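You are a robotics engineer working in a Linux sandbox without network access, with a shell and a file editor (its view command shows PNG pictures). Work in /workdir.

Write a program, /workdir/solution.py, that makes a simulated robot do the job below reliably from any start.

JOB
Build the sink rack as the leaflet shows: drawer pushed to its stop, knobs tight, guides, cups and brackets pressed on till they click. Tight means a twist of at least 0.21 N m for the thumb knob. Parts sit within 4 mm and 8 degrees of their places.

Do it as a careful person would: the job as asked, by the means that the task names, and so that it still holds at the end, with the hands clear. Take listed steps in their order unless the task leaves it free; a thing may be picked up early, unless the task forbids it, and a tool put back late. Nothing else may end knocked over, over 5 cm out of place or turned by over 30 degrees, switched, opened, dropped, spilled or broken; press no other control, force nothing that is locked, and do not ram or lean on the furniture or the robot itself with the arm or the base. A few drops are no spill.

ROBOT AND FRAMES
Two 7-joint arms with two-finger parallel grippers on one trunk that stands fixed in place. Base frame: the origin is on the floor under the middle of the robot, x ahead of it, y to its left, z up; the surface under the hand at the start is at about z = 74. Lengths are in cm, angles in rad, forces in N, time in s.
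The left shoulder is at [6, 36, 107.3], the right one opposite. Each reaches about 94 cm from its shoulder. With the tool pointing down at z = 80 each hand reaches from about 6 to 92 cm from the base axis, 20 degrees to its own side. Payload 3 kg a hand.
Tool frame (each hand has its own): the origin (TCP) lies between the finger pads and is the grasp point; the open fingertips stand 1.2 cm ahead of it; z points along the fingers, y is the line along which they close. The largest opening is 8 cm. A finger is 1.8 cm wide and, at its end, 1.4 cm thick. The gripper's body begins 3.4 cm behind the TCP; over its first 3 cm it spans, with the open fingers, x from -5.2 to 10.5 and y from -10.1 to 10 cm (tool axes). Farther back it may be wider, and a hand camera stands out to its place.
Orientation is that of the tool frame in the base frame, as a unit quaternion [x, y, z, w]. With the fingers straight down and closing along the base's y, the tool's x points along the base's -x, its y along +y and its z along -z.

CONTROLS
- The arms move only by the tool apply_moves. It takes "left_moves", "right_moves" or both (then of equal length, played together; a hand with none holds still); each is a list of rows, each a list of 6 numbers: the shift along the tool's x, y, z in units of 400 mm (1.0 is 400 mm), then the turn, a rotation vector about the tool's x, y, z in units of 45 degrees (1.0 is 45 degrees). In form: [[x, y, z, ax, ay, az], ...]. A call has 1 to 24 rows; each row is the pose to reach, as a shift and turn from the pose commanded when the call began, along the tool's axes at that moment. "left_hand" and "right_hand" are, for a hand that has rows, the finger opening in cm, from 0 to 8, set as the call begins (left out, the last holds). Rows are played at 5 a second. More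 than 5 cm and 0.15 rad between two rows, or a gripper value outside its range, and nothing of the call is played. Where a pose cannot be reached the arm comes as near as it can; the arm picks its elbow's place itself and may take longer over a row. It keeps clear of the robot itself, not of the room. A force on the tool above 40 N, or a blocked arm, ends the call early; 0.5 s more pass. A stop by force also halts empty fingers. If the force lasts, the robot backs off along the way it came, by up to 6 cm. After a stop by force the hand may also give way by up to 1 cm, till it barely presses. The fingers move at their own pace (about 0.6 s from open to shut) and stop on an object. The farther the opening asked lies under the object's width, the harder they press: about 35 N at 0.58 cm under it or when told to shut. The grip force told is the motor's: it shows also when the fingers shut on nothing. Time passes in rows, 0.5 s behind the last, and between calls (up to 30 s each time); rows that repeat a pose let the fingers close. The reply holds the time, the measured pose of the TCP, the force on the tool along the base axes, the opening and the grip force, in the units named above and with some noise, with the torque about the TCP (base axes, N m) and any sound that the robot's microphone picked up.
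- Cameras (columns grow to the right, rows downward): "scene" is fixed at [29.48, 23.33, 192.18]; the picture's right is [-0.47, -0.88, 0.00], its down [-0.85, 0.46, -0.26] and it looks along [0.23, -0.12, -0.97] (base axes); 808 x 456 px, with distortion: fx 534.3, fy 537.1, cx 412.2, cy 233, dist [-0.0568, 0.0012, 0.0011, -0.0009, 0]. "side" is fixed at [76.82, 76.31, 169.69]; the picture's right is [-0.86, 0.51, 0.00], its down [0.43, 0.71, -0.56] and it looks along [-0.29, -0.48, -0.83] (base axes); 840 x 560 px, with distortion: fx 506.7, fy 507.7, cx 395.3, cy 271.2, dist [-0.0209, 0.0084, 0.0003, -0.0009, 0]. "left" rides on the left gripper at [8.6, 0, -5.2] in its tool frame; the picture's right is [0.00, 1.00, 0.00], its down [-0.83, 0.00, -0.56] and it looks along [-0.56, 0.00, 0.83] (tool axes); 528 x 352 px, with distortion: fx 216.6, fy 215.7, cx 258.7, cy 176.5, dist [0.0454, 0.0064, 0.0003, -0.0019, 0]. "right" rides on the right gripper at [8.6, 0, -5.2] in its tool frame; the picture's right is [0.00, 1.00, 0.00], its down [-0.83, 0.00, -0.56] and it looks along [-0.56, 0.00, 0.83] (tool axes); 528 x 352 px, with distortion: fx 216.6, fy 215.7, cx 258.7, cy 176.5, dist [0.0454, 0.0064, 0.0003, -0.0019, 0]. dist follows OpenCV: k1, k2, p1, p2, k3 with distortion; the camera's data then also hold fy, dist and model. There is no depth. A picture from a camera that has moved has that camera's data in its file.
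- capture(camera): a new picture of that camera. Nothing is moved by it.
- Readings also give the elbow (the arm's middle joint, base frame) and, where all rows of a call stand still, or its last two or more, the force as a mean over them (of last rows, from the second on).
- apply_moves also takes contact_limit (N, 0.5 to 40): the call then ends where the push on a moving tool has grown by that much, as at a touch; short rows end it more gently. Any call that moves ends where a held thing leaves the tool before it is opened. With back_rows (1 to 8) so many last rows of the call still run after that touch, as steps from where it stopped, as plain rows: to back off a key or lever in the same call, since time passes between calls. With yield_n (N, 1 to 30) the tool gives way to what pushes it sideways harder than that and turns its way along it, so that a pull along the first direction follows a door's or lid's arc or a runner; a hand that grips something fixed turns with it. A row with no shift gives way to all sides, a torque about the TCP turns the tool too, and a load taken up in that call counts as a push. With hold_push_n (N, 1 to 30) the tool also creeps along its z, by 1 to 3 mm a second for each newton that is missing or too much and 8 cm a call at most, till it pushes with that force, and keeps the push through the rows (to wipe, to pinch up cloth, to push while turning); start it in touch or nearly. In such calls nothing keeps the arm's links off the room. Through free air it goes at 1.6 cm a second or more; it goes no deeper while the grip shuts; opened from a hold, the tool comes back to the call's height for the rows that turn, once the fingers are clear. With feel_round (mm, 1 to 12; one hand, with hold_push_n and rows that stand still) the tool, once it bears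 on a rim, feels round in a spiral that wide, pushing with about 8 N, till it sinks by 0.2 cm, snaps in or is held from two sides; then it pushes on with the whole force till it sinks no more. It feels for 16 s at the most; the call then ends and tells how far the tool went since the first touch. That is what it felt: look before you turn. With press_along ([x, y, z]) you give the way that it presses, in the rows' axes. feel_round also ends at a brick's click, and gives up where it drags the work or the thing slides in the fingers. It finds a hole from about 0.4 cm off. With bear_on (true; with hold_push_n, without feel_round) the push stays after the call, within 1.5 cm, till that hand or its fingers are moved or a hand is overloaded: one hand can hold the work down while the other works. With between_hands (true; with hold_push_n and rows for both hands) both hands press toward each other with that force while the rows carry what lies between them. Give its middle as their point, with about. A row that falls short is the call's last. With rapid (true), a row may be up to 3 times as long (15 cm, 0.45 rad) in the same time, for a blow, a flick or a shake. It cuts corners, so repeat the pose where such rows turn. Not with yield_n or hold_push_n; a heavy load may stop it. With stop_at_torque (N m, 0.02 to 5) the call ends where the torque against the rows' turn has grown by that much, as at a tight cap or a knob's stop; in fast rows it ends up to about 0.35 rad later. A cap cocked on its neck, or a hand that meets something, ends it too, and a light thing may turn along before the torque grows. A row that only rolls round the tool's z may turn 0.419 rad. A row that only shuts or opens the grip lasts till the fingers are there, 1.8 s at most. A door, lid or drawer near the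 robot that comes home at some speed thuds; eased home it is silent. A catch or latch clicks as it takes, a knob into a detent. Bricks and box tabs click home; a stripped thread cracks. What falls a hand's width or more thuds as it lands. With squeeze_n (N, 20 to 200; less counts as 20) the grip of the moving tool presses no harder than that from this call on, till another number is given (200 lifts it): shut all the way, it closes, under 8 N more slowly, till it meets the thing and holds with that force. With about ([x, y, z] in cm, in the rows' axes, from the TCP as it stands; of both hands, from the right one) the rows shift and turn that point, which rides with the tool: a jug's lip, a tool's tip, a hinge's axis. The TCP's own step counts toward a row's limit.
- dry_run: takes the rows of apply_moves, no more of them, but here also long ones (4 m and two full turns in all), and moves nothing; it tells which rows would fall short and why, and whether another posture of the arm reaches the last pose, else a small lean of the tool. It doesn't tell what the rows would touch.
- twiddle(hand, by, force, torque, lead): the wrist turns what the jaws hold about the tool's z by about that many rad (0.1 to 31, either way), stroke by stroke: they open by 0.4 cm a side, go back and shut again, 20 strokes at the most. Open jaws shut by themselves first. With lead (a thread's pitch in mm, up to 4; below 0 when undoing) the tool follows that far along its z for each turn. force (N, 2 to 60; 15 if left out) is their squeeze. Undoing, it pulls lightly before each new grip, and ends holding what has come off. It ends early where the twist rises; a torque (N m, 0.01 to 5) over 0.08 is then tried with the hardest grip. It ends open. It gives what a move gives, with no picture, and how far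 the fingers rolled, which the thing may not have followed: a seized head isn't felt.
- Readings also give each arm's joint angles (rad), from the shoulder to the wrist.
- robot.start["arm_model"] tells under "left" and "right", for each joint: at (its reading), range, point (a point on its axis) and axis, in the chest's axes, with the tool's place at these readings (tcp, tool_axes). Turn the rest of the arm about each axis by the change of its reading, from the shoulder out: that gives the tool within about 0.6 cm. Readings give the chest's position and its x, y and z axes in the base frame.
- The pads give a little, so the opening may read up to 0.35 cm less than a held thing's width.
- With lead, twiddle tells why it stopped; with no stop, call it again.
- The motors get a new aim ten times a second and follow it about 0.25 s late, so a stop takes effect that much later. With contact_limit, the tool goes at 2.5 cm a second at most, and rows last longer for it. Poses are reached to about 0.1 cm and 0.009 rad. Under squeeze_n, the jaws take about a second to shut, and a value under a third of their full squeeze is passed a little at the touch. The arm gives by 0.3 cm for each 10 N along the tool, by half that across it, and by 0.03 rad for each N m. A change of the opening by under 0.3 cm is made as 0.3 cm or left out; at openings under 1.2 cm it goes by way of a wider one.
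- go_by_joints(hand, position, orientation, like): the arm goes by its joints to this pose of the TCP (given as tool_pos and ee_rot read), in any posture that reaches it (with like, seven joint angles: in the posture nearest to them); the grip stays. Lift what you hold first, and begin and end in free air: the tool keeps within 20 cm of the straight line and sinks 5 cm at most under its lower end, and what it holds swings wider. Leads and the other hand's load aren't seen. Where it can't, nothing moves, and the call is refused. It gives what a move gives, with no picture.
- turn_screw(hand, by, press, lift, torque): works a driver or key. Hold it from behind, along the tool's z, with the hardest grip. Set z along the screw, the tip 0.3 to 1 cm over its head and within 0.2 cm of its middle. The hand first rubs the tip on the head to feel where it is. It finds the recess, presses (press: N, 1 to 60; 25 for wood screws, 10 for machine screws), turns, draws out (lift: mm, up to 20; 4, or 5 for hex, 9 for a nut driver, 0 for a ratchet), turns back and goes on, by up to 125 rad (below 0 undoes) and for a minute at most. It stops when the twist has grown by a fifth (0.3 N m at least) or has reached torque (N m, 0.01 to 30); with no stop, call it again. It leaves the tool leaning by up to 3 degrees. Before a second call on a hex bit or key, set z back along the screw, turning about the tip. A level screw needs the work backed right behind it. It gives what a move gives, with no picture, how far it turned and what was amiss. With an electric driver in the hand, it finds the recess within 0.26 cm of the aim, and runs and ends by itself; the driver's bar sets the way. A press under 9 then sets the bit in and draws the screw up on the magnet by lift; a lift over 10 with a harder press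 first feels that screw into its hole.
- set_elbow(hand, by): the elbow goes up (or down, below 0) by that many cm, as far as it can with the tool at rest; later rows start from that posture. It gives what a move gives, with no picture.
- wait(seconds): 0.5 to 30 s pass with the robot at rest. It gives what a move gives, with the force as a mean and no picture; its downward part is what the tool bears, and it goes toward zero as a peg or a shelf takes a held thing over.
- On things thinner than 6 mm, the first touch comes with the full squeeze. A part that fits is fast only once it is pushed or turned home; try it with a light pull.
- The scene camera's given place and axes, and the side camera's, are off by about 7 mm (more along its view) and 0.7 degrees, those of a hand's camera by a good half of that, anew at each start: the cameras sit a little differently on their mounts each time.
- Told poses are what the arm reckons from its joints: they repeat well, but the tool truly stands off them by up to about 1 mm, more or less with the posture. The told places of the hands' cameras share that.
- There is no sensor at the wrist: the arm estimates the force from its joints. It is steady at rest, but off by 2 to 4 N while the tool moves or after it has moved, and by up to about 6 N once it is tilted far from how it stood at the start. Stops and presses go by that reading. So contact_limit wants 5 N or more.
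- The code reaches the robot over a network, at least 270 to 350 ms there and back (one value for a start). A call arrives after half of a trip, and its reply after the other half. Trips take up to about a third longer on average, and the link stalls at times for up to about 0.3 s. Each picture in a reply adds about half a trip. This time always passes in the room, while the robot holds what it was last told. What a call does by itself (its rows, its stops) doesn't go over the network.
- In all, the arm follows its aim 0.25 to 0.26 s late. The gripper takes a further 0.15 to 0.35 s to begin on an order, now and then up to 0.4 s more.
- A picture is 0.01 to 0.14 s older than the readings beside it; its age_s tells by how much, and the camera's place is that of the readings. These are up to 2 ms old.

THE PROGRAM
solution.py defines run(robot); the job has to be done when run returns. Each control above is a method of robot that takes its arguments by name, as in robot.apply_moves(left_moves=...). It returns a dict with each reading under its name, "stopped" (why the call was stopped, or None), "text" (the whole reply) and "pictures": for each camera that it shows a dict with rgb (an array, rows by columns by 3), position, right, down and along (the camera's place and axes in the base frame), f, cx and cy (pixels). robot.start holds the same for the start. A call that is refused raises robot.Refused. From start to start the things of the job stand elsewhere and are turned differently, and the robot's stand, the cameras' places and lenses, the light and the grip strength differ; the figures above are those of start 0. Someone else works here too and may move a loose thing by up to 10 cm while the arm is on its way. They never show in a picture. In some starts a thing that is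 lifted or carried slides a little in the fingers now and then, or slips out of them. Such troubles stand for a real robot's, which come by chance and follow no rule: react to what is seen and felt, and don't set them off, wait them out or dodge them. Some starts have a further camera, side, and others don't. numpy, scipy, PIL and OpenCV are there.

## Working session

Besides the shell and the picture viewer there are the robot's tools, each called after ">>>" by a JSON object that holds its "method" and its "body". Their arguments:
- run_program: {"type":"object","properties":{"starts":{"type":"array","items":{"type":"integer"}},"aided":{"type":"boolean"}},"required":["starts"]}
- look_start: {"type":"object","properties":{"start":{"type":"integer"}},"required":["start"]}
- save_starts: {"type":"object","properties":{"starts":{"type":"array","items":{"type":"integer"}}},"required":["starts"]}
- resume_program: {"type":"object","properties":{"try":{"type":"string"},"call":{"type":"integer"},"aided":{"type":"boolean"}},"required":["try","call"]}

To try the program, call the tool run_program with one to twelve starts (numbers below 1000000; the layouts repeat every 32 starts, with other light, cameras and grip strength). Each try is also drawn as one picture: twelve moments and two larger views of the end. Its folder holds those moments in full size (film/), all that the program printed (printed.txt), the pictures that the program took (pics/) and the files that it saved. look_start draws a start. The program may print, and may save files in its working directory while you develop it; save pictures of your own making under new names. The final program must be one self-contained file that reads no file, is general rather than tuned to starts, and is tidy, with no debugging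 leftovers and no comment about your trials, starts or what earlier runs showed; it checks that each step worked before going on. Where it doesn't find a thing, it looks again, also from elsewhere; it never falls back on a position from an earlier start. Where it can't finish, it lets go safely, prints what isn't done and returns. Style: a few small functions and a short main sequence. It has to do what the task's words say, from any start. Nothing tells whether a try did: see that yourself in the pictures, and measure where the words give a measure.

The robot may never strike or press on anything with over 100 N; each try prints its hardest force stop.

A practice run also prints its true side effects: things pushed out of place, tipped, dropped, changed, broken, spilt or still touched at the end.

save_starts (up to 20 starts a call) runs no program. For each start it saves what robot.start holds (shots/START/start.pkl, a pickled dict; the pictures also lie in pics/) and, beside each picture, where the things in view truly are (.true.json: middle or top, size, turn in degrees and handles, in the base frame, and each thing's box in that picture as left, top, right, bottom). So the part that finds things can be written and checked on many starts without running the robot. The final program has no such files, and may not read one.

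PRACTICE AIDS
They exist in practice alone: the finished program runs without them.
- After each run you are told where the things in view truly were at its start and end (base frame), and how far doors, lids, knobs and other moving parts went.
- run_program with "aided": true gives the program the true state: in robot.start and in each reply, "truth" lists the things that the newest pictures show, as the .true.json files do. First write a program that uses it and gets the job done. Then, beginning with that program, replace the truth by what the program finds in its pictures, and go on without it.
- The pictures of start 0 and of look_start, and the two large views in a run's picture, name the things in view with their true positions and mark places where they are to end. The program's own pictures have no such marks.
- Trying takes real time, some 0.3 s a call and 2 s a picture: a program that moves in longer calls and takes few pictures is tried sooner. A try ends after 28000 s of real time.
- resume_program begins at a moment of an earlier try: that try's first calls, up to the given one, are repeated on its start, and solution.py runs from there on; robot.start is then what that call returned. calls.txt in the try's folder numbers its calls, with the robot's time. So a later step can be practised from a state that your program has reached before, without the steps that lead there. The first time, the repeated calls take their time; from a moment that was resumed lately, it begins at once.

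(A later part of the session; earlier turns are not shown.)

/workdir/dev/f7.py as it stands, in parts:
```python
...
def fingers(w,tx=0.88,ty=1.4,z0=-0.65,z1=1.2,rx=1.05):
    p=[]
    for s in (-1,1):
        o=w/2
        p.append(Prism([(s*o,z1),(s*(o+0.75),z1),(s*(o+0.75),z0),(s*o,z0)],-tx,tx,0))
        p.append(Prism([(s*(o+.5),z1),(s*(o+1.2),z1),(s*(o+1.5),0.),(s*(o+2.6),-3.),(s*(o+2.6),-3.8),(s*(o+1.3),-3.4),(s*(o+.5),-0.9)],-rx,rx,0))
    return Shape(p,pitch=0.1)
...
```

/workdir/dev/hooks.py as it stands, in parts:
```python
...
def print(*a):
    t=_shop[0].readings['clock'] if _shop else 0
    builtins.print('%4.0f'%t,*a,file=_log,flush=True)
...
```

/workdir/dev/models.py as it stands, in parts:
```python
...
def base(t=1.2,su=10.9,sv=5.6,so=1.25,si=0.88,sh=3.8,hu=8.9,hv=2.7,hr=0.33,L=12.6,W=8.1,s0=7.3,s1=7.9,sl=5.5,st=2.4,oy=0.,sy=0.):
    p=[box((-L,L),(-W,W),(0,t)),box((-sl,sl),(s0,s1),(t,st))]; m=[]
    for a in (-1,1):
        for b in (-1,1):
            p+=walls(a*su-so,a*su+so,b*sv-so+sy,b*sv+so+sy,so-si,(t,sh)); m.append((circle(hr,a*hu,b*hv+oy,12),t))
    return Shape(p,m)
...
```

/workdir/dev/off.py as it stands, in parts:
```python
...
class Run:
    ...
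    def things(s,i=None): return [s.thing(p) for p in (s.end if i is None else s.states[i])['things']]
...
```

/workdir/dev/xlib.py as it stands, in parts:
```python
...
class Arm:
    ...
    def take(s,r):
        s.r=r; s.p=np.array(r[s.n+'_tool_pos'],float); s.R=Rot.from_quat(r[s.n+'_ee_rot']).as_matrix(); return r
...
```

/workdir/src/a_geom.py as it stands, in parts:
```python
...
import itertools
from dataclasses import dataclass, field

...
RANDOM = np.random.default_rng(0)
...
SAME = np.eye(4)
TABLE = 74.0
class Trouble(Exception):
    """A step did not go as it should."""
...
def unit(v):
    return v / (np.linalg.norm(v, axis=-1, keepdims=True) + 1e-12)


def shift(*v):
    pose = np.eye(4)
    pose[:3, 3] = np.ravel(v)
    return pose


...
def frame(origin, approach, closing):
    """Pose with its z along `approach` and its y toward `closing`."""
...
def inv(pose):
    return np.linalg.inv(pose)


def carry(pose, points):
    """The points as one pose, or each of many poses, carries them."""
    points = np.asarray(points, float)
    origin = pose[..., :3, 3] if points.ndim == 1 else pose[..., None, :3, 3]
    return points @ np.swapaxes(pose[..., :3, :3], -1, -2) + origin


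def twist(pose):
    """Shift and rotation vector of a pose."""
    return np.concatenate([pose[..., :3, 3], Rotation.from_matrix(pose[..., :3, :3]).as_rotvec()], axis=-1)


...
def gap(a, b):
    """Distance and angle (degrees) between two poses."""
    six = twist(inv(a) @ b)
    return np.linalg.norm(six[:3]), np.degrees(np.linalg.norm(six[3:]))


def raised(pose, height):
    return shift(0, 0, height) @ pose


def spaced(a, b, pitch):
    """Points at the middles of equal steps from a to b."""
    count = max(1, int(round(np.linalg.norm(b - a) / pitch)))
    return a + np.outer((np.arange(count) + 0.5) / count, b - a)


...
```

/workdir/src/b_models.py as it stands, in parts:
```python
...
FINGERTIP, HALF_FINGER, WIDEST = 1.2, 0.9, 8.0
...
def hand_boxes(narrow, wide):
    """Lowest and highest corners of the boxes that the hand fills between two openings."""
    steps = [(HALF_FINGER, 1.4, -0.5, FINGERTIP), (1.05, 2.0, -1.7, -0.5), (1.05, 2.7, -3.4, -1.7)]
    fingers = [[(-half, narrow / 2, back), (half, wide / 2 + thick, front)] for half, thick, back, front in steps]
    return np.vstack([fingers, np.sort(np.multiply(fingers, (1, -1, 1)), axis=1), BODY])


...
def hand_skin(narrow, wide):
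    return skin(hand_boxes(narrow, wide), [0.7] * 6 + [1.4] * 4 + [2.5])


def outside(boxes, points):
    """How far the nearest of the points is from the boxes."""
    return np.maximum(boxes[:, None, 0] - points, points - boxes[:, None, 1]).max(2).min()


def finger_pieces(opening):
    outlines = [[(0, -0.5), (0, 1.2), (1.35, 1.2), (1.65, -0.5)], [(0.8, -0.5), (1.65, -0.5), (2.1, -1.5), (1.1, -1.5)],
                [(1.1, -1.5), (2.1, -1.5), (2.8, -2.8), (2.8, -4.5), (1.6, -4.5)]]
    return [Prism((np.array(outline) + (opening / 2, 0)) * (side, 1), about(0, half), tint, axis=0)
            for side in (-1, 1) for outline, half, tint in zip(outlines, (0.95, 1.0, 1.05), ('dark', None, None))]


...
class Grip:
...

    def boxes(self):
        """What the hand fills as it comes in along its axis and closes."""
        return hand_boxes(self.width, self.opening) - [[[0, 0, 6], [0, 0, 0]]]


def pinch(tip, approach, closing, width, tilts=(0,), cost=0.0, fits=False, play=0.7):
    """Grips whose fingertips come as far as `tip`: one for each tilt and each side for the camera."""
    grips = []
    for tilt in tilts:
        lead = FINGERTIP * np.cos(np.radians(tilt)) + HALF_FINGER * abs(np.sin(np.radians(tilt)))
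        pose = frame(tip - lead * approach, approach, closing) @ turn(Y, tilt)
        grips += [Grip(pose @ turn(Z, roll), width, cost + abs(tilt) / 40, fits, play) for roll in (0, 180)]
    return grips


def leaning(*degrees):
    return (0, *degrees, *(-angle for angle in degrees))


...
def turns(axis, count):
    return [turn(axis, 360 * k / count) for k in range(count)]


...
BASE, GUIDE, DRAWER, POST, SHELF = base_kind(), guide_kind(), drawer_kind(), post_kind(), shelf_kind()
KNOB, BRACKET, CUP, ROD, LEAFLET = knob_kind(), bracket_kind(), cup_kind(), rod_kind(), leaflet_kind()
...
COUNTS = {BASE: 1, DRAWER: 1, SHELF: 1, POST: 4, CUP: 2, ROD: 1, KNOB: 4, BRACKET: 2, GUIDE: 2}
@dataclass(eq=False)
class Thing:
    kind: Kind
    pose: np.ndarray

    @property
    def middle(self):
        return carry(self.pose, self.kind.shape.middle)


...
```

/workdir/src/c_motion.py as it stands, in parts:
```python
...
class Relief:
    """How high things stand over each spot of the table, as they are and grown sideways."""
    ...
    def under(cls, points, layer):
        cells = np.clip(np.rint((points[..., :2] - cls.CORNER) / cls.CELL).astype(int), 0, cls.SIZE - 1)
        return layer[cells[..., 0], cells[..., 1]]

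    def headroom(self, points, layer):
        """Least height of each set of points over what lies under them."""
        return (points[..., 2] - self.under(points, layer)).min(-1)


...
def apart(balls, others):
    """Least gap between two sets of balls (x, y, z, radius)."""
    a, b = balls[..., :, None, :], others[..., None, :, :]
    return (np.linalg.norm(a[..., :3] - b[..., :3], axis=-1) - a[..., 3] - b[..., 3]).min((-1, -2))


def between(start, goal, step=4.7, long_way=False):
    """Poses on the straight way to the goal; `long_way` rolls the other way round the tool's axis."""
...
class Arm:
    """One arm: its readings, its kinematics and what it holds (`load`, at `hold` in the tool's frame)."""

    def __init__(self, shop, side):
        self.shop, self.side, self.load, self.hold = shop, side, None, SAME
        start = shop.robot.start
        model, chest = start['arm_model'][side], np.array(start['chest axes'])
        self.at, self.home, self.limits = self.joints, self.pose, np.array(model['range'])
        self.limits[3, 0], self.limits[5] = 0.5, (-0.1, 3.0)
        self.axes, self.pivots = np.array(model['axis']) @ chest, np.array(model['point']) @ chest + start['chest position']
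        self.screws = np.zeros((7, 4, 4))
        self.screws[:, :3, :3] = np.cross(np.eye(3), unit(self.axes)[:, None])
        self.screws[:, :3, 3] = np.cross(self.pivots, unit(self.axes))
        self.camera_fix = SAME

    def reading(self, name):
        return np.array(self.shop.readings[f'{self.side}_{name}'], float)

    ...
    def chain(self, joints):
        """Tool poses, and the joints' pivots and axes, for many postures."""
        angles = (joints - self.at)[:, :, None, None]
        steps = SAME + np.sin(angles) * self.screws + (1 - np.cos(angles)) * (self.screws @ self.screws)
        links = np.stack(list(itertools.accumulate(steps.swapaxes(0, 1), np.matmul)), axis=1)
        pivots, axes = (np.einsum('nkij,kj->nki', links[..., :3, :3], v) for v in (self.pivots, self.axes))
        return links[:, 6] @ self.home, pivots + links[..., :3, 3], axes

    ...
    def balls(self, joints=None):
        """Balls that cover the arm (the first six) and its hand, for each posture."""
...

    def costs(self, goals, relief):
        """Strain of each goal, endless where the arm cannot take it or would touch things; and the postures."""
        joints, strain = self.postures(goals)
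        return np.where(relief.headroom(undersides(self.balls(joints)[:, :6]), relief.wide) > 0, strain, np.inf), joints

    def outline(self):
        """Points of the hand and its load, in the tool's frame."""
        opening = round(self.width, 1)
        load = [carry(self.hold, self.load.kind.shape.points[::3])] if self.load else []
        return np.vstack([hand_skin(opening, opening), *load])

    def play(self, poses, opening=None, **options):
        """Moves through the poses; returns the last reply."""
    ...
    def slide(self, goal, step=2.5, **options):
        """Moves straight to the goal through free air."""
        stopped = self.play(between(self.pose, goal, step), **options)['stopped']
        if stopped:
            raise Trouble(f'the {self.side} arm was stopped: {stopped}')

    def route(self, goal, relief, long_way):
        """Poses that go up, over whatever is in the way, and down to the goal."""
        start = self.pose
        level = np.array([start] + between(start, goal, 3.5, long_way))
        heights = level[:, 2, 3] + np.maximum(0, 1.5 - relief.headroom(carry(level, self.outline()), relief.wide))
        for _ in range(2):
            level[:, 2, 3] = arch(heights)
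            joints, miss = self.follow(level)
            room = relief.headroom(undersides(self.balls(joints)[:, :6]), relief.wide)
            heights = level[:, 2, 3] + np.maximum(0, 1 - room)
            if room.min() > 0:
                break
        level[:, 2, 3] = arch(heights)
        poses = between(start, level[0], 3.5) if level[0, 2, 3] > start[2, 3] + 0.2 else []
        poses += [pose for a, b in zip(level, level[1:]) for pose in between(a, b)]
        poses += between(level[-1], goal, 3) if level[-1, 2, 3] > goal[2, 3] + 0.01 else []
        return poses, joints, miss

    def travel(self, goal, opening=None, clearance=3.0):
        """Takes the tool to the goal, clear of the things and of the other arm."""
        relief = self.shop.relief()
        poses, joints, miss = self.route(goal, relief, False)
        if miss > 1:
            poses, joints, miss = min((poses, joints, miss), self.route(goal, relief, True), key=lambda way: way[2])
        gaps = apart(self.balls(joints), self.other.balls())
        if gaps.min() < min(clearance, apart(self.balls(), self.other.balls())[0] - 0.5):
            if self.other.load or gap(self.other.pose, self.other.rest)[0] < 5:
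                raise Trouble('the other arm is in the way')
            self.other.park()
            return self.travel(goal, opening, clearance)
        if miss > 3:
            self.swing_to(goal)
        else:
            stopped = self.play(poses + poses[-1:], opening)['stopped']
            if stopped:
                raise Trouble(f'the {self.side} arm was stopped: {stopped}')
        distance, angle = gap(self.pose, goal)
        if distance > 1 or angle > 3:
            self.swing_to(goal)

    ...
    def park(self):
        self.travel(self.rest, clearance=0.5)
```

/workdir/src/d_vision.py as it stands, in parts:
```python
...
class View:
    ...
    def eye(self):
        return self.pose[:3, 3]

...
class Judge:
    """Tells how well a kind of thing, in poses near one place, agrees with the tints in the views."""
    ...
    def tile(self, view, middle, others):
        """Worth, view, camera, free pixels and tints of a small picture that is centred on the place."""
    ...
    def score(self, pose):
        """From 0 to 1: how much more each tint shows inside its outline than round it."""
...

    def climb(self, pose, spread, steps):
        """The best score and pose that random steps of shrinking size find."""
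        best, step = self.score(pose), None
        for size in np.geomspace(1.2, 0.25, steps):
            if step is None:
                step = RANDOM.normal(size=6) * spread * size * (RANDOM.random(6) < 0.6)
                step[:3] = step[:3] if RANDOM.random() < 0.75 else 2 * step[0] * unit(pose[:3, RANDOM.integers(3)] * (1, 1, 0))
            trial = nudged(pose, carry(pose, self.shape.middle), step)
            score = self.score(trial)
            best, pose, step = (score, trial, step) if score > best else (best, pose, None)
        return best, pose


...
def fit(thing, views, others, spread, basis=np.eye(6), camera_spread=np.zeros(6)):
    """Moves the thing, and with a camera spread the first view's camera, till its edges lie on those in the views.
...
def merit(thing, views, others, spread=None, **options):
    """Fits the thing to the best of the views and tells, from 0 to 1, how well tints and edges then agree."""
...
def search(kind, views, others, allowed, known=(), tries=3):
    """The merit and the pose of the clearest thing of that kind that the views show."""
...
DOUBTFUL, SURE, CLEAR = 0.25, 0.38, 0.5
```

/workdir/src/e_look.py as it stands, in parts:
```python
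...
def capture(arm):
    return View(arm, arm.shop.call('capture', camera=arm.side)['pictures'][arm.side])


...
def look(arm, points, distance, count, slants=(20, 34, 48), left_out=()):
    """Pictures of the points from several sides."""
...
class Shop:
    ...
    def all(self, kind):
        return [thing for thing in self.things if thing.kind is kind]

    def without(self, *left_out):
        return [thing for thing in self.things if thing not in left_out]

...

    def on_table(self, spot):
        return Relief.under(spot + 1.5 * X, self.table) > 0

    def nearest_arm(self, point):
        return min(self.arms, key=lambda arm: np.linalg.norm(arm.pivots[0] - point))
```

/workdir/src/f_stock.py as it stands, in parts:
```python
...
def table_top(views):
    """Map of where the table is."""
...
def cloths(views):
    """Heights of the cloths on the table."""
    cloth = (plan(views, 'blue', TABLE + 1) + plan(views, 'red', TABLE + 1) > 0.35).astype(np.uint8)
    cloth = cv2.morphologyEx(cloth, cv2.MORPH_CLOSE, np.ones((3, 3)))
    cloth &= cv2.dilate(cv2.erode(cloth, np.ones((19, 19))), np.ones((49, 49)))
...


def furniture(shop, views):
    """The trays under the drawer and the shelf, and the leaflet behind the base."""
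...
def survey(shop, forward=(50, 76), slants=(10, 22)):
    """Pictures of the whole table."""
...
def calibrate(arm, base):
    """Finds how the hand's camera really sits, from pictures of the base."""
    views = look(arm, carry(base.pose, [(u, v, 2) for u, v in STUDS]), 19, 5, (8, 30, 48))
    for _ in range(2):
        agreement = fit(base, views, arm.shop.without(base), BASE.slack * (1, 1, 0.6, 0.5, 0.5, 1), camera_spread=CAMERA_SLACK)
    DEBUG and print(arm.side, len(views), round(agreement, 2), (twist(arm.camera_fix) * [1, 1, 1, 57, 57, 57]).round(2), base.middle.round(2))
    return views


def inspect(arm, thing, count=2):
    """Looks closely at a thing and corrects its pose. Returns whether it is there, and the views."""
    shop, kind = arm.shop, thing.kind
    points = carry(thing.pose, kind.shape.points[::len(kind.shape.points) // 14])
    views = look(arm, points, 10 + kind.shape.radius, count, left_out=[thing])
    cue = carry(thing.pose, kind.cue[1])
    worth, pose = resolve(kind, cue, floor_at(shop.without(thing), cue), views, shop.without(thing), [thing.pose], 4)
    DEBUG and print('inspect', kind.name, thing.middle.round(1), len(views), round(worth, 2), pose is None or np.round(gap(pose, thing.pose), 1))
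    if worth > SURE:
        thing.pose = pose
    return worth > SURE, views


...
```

View /workdir/v/a.png

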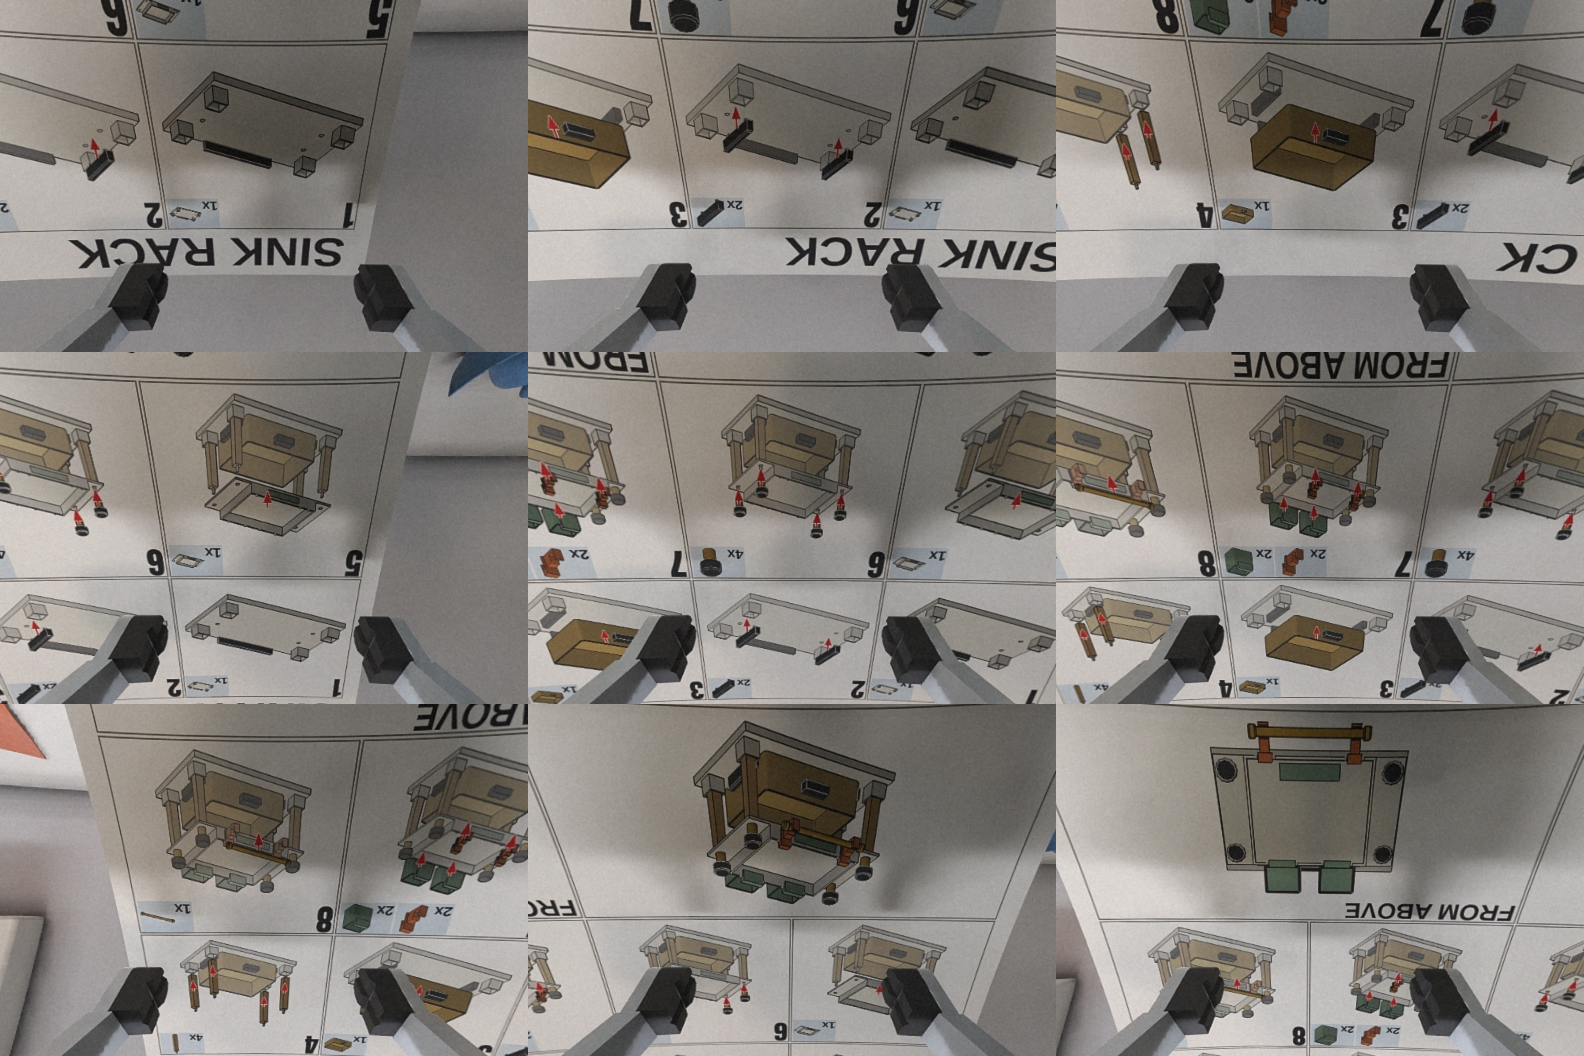

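```bash
cd /workdir; python - <<'E'
import re
def sub(f,a,b,n=1):
    s=open(f).read(); assert a in s,(f,a); open(f,'w').write(s.replace(a,b,n))
sub('src/a_geom.py','''def spaced(a, b, pitch):''','''def backed(pose, distance):
    return pose @ shift(0, 0, -distance)


def spaced(a, b, pitch):''')
sub('src/b_models.py','''def finger_pieces(opening):''','''def box_gaps(boxes, others, poses):
    """Least gap between the boxes and the other boxes, for each pose of these."""
    theirs = poses[:, :3, :3].swapaxes(1, 2)
    mine = np.broadcast_to(np.eye(3), theirs.shape)
    axes = np.concatenate([mine, theirs, unit(np.cross(mine[:, :, None], theirs[:, None])).reshape(-1, 9, 3)], axis=1).swapaxes(1, 2)
    (a, half_a), (b, half_b) = ((some.mean(-2) @ along, np.ptp(some, axis=-2) / 2 @ np.abs(along))
                                for some, along in ((boxes, axes), (others, theirs @ axes)))
    b += poses[:, None, :3, 3] @ axes
    return (np.abs(a[:, :, None] - b[:, None]) - half_a[:, :, None] - half_b[:, None]).max(3).min((1, 2))


def finger_pieces(opening):''')
sub('src/b_models.py','''class Thing:
    kind: Kind
    pose: np.ndarray
''','''class Thing:
    """A thing where it is; `fitted` marks a part of the rack."""
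    kind: Kind
    pose: np.ndarray
    fitted: bool = False
''')
# motion
sub('src/c_motion.py','''    """One arm: its readings, its kinematics and what it holds (`load`, at `hold` in the tool's frame)."""''','''    """One arm: its readings, its kinematics and what it holds (`load`, by `grip`, at `hold` in the tool's frame)."""''')
sub('src/c_motion.py','''self.shop, self.side, self.load, self.hold = shop, side, None, SAME''','''self.shop, self.side, self.load, self.grip, self.hold = shop, side, None, None, SAME''')
sub('src/c_motion.py','''    def costs(self, goals, relief):''','''    def boxes(self):
        """Boxes that cover the hand and its load, in the tool's frame."""
        if not self.load:
            return hand_boxes(0, WIDEST)
        corners = carry(self.hold, self.load.kind.shape.corners)
        return np.vstack([hand_boxes(self.width, self.width), [[corners.min(0), corners.max(0)]]])

    def arm_gaps(self, joints, others):
        """Least gap between this arm and the other, but for that between the hands, for each pair of postures."""
        mine, theirs = self.balls(joints), self.other.balls(others)
        return np.minimum(apart(mine[:, :6], theirs), apart(mine, theirs[:, :6]))

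    def least_gap(self, joints):
        """How near this arm comes to the other in any of the postures."""
        hands = box_gaps(self.boxes(), self.other.boxes(), inv(self.chain(joints)[0]) @ self.other.pose)
        return min(hands.min(), self.arm_gaps(joints, self.other.joints[None]).min())

    def costs(self, goals, relief):''')
sub('src/c_motion.py','''        poses = between(start, level[0], 3.5) if level[0, 2, 3] > start[2, 3] + 0.2 else []
        poses += [pose for a, b in zip(level, level[1:]) for pose in between(a, b)]
        poses += between(level[-1], goal, 3) if level[-1, 2, 3] > goal[2, 3] + 0.01 else []
''','''        poses = between(start, level[0], 3.5) + [level[0]] if level[0, 2, 3] > start[2, 3] + 0.2 else []
        poses += [pose for a, b in zip(level, level[1:]) for pose in between(a, b)]
        poses += [level[-1]] + between(level[-1], goal, 2.5) if level[-1, 2, 3] > goal[2, 3] + 0.01 else []
''')
sub('src/c_motion.py','''        gaps = apart(self.balls(joints), self.other.balls())
        if gaps.min() < min(clearance, apart(self.balls(), self.other.balls())[0] - 0.5):
            if self.other.load or gap(self.other.pose, self.other.rest)[0] < 5:
                raise Trouble('the other arm is in the way')
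            self.other.park()
            return self.travel(goal, opening, clearance)
''','''        if self.least_gap(joints) < min(clearance, self.least_gap(self.joints[None]) - 0.5):
            if clearance < 1 or gap(self.other.pose, self.other.rest)[0] < 5:
                raise Trouble('the other arm is in the way')
            self.other.park()
            return self.travel(goal, opening, clearance)
''')
# vision: basis for climb, pivot
sub('src/d_vision.py','''    def climb(self, pose, spread, steps):
        """The best score and pose that random steps of shrinking size find."""
        best, step = self.score(pose), None
        for size in np.geomspace(1.2, 0.25, steps):
            if step is None:
                step = RANDOM.normal(size=6) * spread * size * (RANDOM.random(6) < 0.6)
                step[:3] = step[:3] if RANDOM.random() < 0.75 else 2 * step[0] * unit(pose[:3, RANDOM.integers(3)] * (1, 1, 0))
''','''    def climb(self, pose, spread, steps, basis=None):
        """The best score and pose that random steps of shrinking size find."""
        best, step = self.score(pose), None
        for size in np.geomspace(1.2, 0.25, steps):
            if step is None:
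                step = RANDOM.normal(size=6) * spread * size * (RANDOM.random(6) < 0.6)
                if basis is not None:
                    step = basis @ step
                elif RANDOM.random() < 0.25:
                    step[:3] = 2 * step[0] * unit(pose[:3, RANDOM.integers(3)] * (1, 1, 0))
''')
sub('src/e_look.py','''    def on_table(self, spot):''','''    def loose(self, kind):
        return [thing for thing in self.all(kind) if not thing.fitted]

    def on_table(self, spot):''')
s=open('src/f_stock.py').read()
i=s.index('def inspect(')
s=s[:i]+'''def within(distance, middle):
    return lambda spot: np.linalg.norm((spot - middle)[:2]) < distance


def close_views(arm, thing, count=2, farther=0):
    points = thing.kind.shape.points
    return look(arm, carry(thing.pose, points[::len(points) // 14]), 10 + thing.kind.shape.radius + farther, count, left_out=[thing])


def inspect(arm, thing):
    """Looks closely at a loose thing, or for it round its place, and corrects its pose. Returns the views that show it."""
    shop, kind = arm.shop, thing.kind
    for count, farther in ((2, 0), (2, 10), (3, 0)):
        views = close_views(arm, thing, count, farther)
        worth, pose = search(kind, views, shop.without(thing), within(14, thing.middle), [thing.pose])
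        DEBUG and print('inspect', kind.name, thing.middle.round(1), len(views), round(worth, 2), pose is None or np.round(gap(pose, thing.pose), 1))
        moved = worth > DOUBTFUL and np.linalg.norm(carry(pose, kind.shape.middle) - thing.middle)
        if worth > DOUBTFUL:
            thing.pose = level(kind, pose)
        if worth > SURE and moved < 3 and not farther:
            return views
        if worth < DOUBTFUL and farther:
            break
    return []


def level(kind, pose):
    """The pose of a round thing, spun so that its grips stand upright."""
    if kind.spin is None:
        return pose
    return max((pose @ spin for spin in turns(kind.spin, 120)), key=lambda spun: spun[2, :3] @ np.cross(Y, kind.spin))


def gather(shop, kind, views, closely):
    """Adds what the views show of the missing things of that kind."""
    refuted = []
    while len(shop.all(kind)) < COUNTS[kind] and len(refuted) < 3:
        worth, pose = search(kind, views, shop.things, lambda spot: shop.on_table(spot) and not any(near(spot) for near in refuted))
        DEBUG and print('gather', kind.name, round(worth, 2), pose is None or carry(pose, kind.shape.middle).round(1))
        if worth < DOUBTFUL:
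            return
        thing = Thing(kind, pose)
        shop.things.append(thing)
        if closely and not inspect(shop.nearest_arm(thing.middle), thing):
            shop.things.remove(thing)
            refuted.append(within(3, carry(pose, kind.shape.middle)))


def take_stock(shop):
    """Finds all the parts and the things round them, and calibrates the cameras."""
    views = survey(shop)
    shop.table, shop.ground = table_top(views), cloths(views)
    for kind in (BASE, DRAWER, SHELF, POST):
        gather(shop, kind, views, False)
    shop.things += furniture(shop, views)
    shop.all(BASE)[0].fitted = True
    small = (CUP, ROD, BRACKET, KNOB, GUIDE)
    for kind in small:
        gather(shop, kind, views, False)
    shop.known = True
    for arm in shop.arms[::-1]:
        views += calibrate(arm, shop.all(BASE)[0])
    for thing in shop.things:
        merit(thing, views, shop.without(thing))
    for kind in small:
        for thing in shop.all(kind):
            if not inspect(shop.nearest_arm(thing.middle), thing):
                shop.things.remove(thing)
        gather(shop, kind, views, True)


CAMERA_SLACK = np.repeat([0.25, 0.005], 3)
DEBUG = 0
'''
s=s.replace('BASE.slack * (1, 1, 0.6, 0.5, 0.5, 1)','BASE.slack * (1, 1, 0.2, 0.5, 0.5, 1)')
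s=s.replace('''    for _ in range(2):
        agreement = fit(base''','''    for _ in range(2):
        base.pose[2, 3] = TABLE
        agreement = fit(base''')
open('src/f_stock.py','w').write(s)
E
cat > src/g_hold.py <<'E'


# ------------------------------------------------------------------ choosing grips

HANDOVER = 3.0


def grip_costs(arm, thing, grips, poses):
    """What each grip costs with the thing in each of the poses; endless where the hand has no room or cannot reach."""
    relief = arm.shop.relief(thing)
    points = np.vstack([carry(other.pose, other.kind.shape.points) for other in arm.shop.without(thing)])
    points = points[np.linalg.norm(points - carry(poses[0], thing.kind.shape.middle), axis=1) < 15 + thing.kind.shape.radius]
    tools = np.array([pose @ grip.pose for grip in grips for pose in poses])
    costs = np.full(len(tools), np.inf)
    for k in np.flatnonzero(tools[:, 2, 2] < -0.3):
        grip = grips[k // len(poses)]
        if relief.headroom(carry(tools[k], hand_skin(grip.width, grip.opening)), relief.top) > 0.07:
            room = outside(grip.boxes(), carry(inv(tools[k]), points)) if len(points) else 1
            costs[k] = grip.cost + 4 * max(0, 0.7 - room) + 1 + tools[k, 2, 2] if room > 0.12 else np.inf
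    free = np.isfinite(costs)
    if free.any():
        costs[free] += np.maximum(*(arm.costs(backed(tools[free], way), relief)[0] for way in (0, 6)))
    return costs.reshape(len(grips), len(poses))


def place_costs(arm, kind, grips, place):
    """What it costs to fit the part with each grip, in each of its like poses."""
    costs, fits = np.full((len(grips), len(kind.alike)), np.inf), [grip.fits for grip in grips]
    if any(fits):
        costs[fits] = grip_costs(arm, Thing(kind, place), list(itertools.compress(grips, fits)), place @ np.array(kind.alike))
    return costs


def pass_costs(kind, grip):
    """What it costs to pass the part from that grip to each grip of the other hand."""
    room = box_gaps(grip.boxes(), np.array([other.boxes() for other in kind.grips]),
                    inv(grip.pose) @ np.array([other.pose for other in kind.grips]))
    return np.where(room > 0.15, HANDOVER + 4 * np.maximum(0, 0.7 - room) + [other.cost for other in kind.grips], np.inf)


@functools.cache
def all_pass_costs(kind):
    return np.array([pass_costs(kind, grip) for grip in kind.grips])


def costs_to_go(shop, kind, place):
    """For each arm and each grip: the least cost of getting the part, so held, to its place."""
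    direct = to_go = np.array([place_costs(arm, kind, kind.grips, place).min(1) for arm in shop.arms])
    for _ in range(3):
        to_go = np.minimum(direct, (all_pass_costs(kind) + to_go[::-1, None]).min(2))
    return dict(zip(shop.arms, to_go))


def best_pick(shop, things, to_go):
    """The cost, thing, arm and grip of the best way to begin."""
    picks = []
    for thing, arm in itertools.product(things, shop.arms):
        costs = grip_costs(arm, thing, thing.kind.grips, [thing.pose])[:, 0] + to_go[arm]
        picks.append((costs.min(), thing, arm, thing.kind.grips[costs.argmin()]))
    return min(picks, key=lambda pick: pick[0])


# ------------------------------------------------------------------ holding

HELD = np.array([0.15, 0.06, 0.12, 0.025, 0.04, 0.02])
SLID = np.array([0.45, 0, 0.45, 0, 0.14, 0])


def tool_basis(tool, thing):
    """Turns steps along and about the tool's axes into steps of the thing about its middle."""
    basis = np.kron(np.eye(2), tool[:3, :3])
    basis[:3, 3:] = np.cross(tool[:3, :3].T, thing.middle - tool[:3, 3]).T
    return basis


def see_load(arm, views):
    """Finds in the views how the load sits in the fingers. Gives it up where it is not there."""
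    load, tool = arm.load, arm.pose
    load.pose = tool @ arm.hold
    basis, judge = tool_basis(tool, load), Judge(load.kind, load.middle, views, [])
    tries = [Thing(load.kind, load.pose), Thing(load.kind, judge.climb(load.pose, SLID, 60, basis)[1])]
    merits = [merit(thing, views, [], HELD, basis=basis) for thing in tries]
    best = tries[int(merits[1] > merits[0] + 0.04)]
    DEBUG and print('  held', arm.side, round(arm.width, 2), np.round(merits, 2), (twist(inv(tool) @ best.pose @ arm.grip.pose) * [1, 1, 1, 57, 57, 57]).round(2))
    if max(merits) < 0.15 or arm.width < arm.grip.width - 0.6:
        let_go(arm)
        raise Trouble(f'the {load.kind.name} is not in the {arm.side} hand')
    load.pose, arm.hold = best.pose, inv(tool) @ best.pose


def creep(arm, goal, step=0.5, limit=12):
    """Moves gently to the goal; tells whether it got there without a touch."""
    stopped = arm.play(between(arm.pose, goal, step) + [goal], contact_limit=limit)['stopped']
    DEBUG and stopped and print('  touch', np.round(gap(arm.pose, goal), 2), arm.reading('wrist_force'), stopped[-60:])
    return not stopped


def clasp(arm, thing, grip):
    """Moves in from in front of the grip and closes the fingers on the thing."""
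    goal = thing.pose @ grip.pose
    arm.slide(backed(goal, 2.8), 1.2, opening=grip.opening)
    if not creep(arm, goal) and gap(arm.pose, goal)[0] > 0.35:
        arm.slide(backed(goal, 6))
        raise Trouble(f'the {arm.side} hand met something on its way to the {thing.kind.name}')
    arm.play([arm.pose] * 3, 0)
    DEBUG and print('  clasp', arm.side, grip.width, arm.width, arm.reading('grasp_force'), arm.reading('wrist_force'))
    if not -0.5 < arm.width - grip.width < 0.3:
        arm.play([arm.pose] * 2, grip.opening)
        arm.slide(backed(goal, 6))
        raise Trouble(f'the {arm.side} hand did not get hold of the {thing.kind.name}')
    arm.load, arm.grip, arm.hold = thing, grip, inv(grip.pose)


def let_go(arm):
    """Opens the fingers; the load stays where it is."""
    load, arm.load = arm.load, None
    load.pose = arm.pose @ arm.hold
    arm.play([arm.pose] * 2, arm.grip.opening)
    if not arm.other.load:
        arm.shop.things.append(load)


def pick_up(shop, kind, to_go):
    """Takes a loose part of that kind; returns the arm that holds it."""
    cost, thing, arm, grip = best_pick(shop, shop.loose(kind), to_go)
    arm = arm if np.isfinite(cost) else shop.nearest_arm(thing.middle)
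    views = inspect(arm, thing)
    if not views:
        shop.things.remove(thing)
        raise Trouble(f'the {kind.name} is not where it was')
    for other in shop.without(thing):
        if np.linalg.norm(other.middle - thing.middle) < other.kind.shape.radius + kind.shape.radius + 3 and not other.fitted:
            merit(other, views, shop.without(other))
    cost, thing, arm, grip = best_pick(shop, [thing], to_go)
    DEBUG and print('pick', kind.name, thing.middle.round(1), arm.side, kind.grips.index(grip), round(cost, 1), round(to_go[arm][kind.grips.index(grip)], 1), (thing.pose @ grip.pose)[:3, 2].round(2))
    if not np.isfinite(cost):
        raise Trouble(f'there is no way to take the {kind.name}')
    arm.travel(backed(thing.pose @ grip.pose, 6), WIDEST)
    view, before = capture(arm), thing.pose
    worth = merit(Thing(kind, before), [view], shop.without(thing))
    merit(thing, views + [view], shop.without(thing), kind.slack / 2)
    DEBUG and print('  front', round(worth, 2), np.round(gap(before, thing.pose), 2))
    if worth < DOUBTFUL:
        raise Trouble(f'the {kind.name} has moved')
    clasp(arm, thing, grip)
    shop.things.remove(thing)
    arm.slide(raised(arm.pose, 2.5), 0.6)
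    arm.slide(raised(arm.pose, 3))
    see_load(arm, [capture(arm)])
    return arm


def meeting(giver, grip):
    """Poses of the two tools in which the other hand can take the load by that grip, or None."""
    shop, taker, count = giver.shop, giver.other, 9000
    tools = np.tile(SAME, (count, 1, 1))
    tools[:, :3, :3] = Rotation.random(count, random_state=RANDOM).as_matrix()
    tools[:, :3, 3] = RANDOM.uniform((42, -22, 84), (70, 28, 108), (count, 3))
    pairs = np.stack([tools, tools @ giver.hold @ grip.pose], axis=1)
    ahead = pairs[:, :, :3, 2]
    inward = ahead[..., 1] * -np.sign([giver.pivots[0, 1], taker.pivots[0, 1]])
    pairs = pairs[((inward > 0.1) & (ahead[..., 2] < 0.15) & (ahead[..., 0] > -0.5)).all(1) & shop.on_table(tools[:, :3, 3] - 8 * X)][:700]
    relief, spot = shop.relief(), pairs[:, 0, :3, 3]
    costs = (spot[:, 2] - TABLE) / 20 + (Relief.under(spot, relief.wide) - TABLE) / 6
    for way in (0, 13):
        best = np.argsort(costs)[:700 if way == 0 else 60]
        pairs, costs, joints = pairs[best], costs[best], []
        for arm, goals in zip((giver, taker), backed(pairs, way).swapaxes(0, 1)):
            strain, postures = arm.costs(goals, relief)
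            costs = costs + strain + np.linalg.norm(postures - arm.joints, axis=1) / 10
            costs[relief.headroom(carry(goals, arm.outline()[::3]), relief.wide) < 2] = np.inf
            joints.append(postures)
        costs[giver.arm_gaps(*joints) < 2] = np.inf
    DEBUG and print('  meeting', np.isfinite(costs).sum(), costs.min().round(1), pairs[costs.argmin(), 0, :3, 3].round(), pairs[costs.argmin(), :, :3, 2].round(2).tolist())
    return pairs[costs.argmin()] if np.isfinite(costs).any() else None


def hand_over(giver, grip, tools):
    """Passes the load to the other hand, which takes it by that grip."""
    taker, load = giver.other, giver.load
    waiting = {giver: backed(tools[0], 13), taker: backed(tools[1], 13)}
    for arm in (giver, taker, giver, taker):
        if gap(arm.pose, waiting[arm])[0] > 1 or gap(arm.pose, waiting[arm])[1] > 3:
            arm.travel(waiting[arm], None if arm.load else WIDEST, 2.0)
    if gap(giver.pose, waiting[giver])[0] > 1:
        raise Trouble('the arms are in the way of each other')
    giver.slide(tools[0])
    taker.slide(backed(tools[1], 6))
    see_load(giver, [capture(giver), capture(taker)])
    clasp(taker, load, grip)
    let_go(giver)
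    giver.slide(backed(giver.pose, 3), 0.8)
    giver.slide(backed(giver.pose, 4))
    see_load(taker, [capture(taker), capture(giver)])
    giver.slide(backed(giver.pose, 8))
    taker.slide(backed(taker.pose, 8))


def fetch(shop, kind, place):
    """Gets a part of that kind into a hand that can fit it; returns that arm, and which of its like poses the part is to take."""
    to_go = costs_to_go(shop, kind, place)
    arm = next((arm for arm in shop.arms if arm.load), None) or pick_up(shop, kind, to_go)
    for _ in range(6):
        held = replace(arm.grip, pose=inv(arm.hold))
        direct, onward = place_costs(arm, kind, [held], place)[0], pass_costs(kind, held) + to_go[arm.other]
        DEBUG and print('  options', arm.side, direct.min().round(1), onward.min().round(1), onward.argmin())
        for k in np.argsort(onward)[:8]:
            if direct.min() <= onward[k]:
                break
            tools = meeting(arm, kind.grips[k])
            if tools is not None:
                hand_over(arm, kind.grips[k], tools)
                arm = arm.other
                break
        if arm.grip.pose is held.pose or np.allclose(inv(arm.hold), held.pose):
            if np.isfinite(direct).any():
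                return arm, kind.alike[direct.argmin()]
            break
    raise Trouble(f'no grip on the {kind.name} takes it to its place')
E
sed -i 's/from dataclasses import dataclass, field/from dataclasses import dataclass, field, replace/' src/a_geom.py
cat dev/lib.py; sed -n 1,12p runs/012_start0/calls.txt; tail -3 runs/012_start0/calls.txt; ls runs/012_start0/pics | tail -3
```

```text
"""loads the src modules into one namespace"""
import glob as _g
for _f in sorted(_g.glob('/workdir/src/[a-z]_*.py')): exec(compile(open(_f).read(),_f,'exec'),globals())
np.set_printoptions(precision=2,suppress=True,linewidth=200)
1 2.6 s apply_moves
2 2.9 s capture
3 7.5 s apply_moves
4 9.9 s apply_moves
5 10.2 s capture
6 13.0 s apply_moves
7 13.3 s capture
8 16.0 s apply_moves
9 16.3 s capture
10 19.0 s apply_moves
11 19.3 s capture
12 22.3 s apply_moves
108 257.9 s capture
109 261.5 s apply_moves
110 261.9 s capture
135_right.png
137_right.json
137_right.png
```

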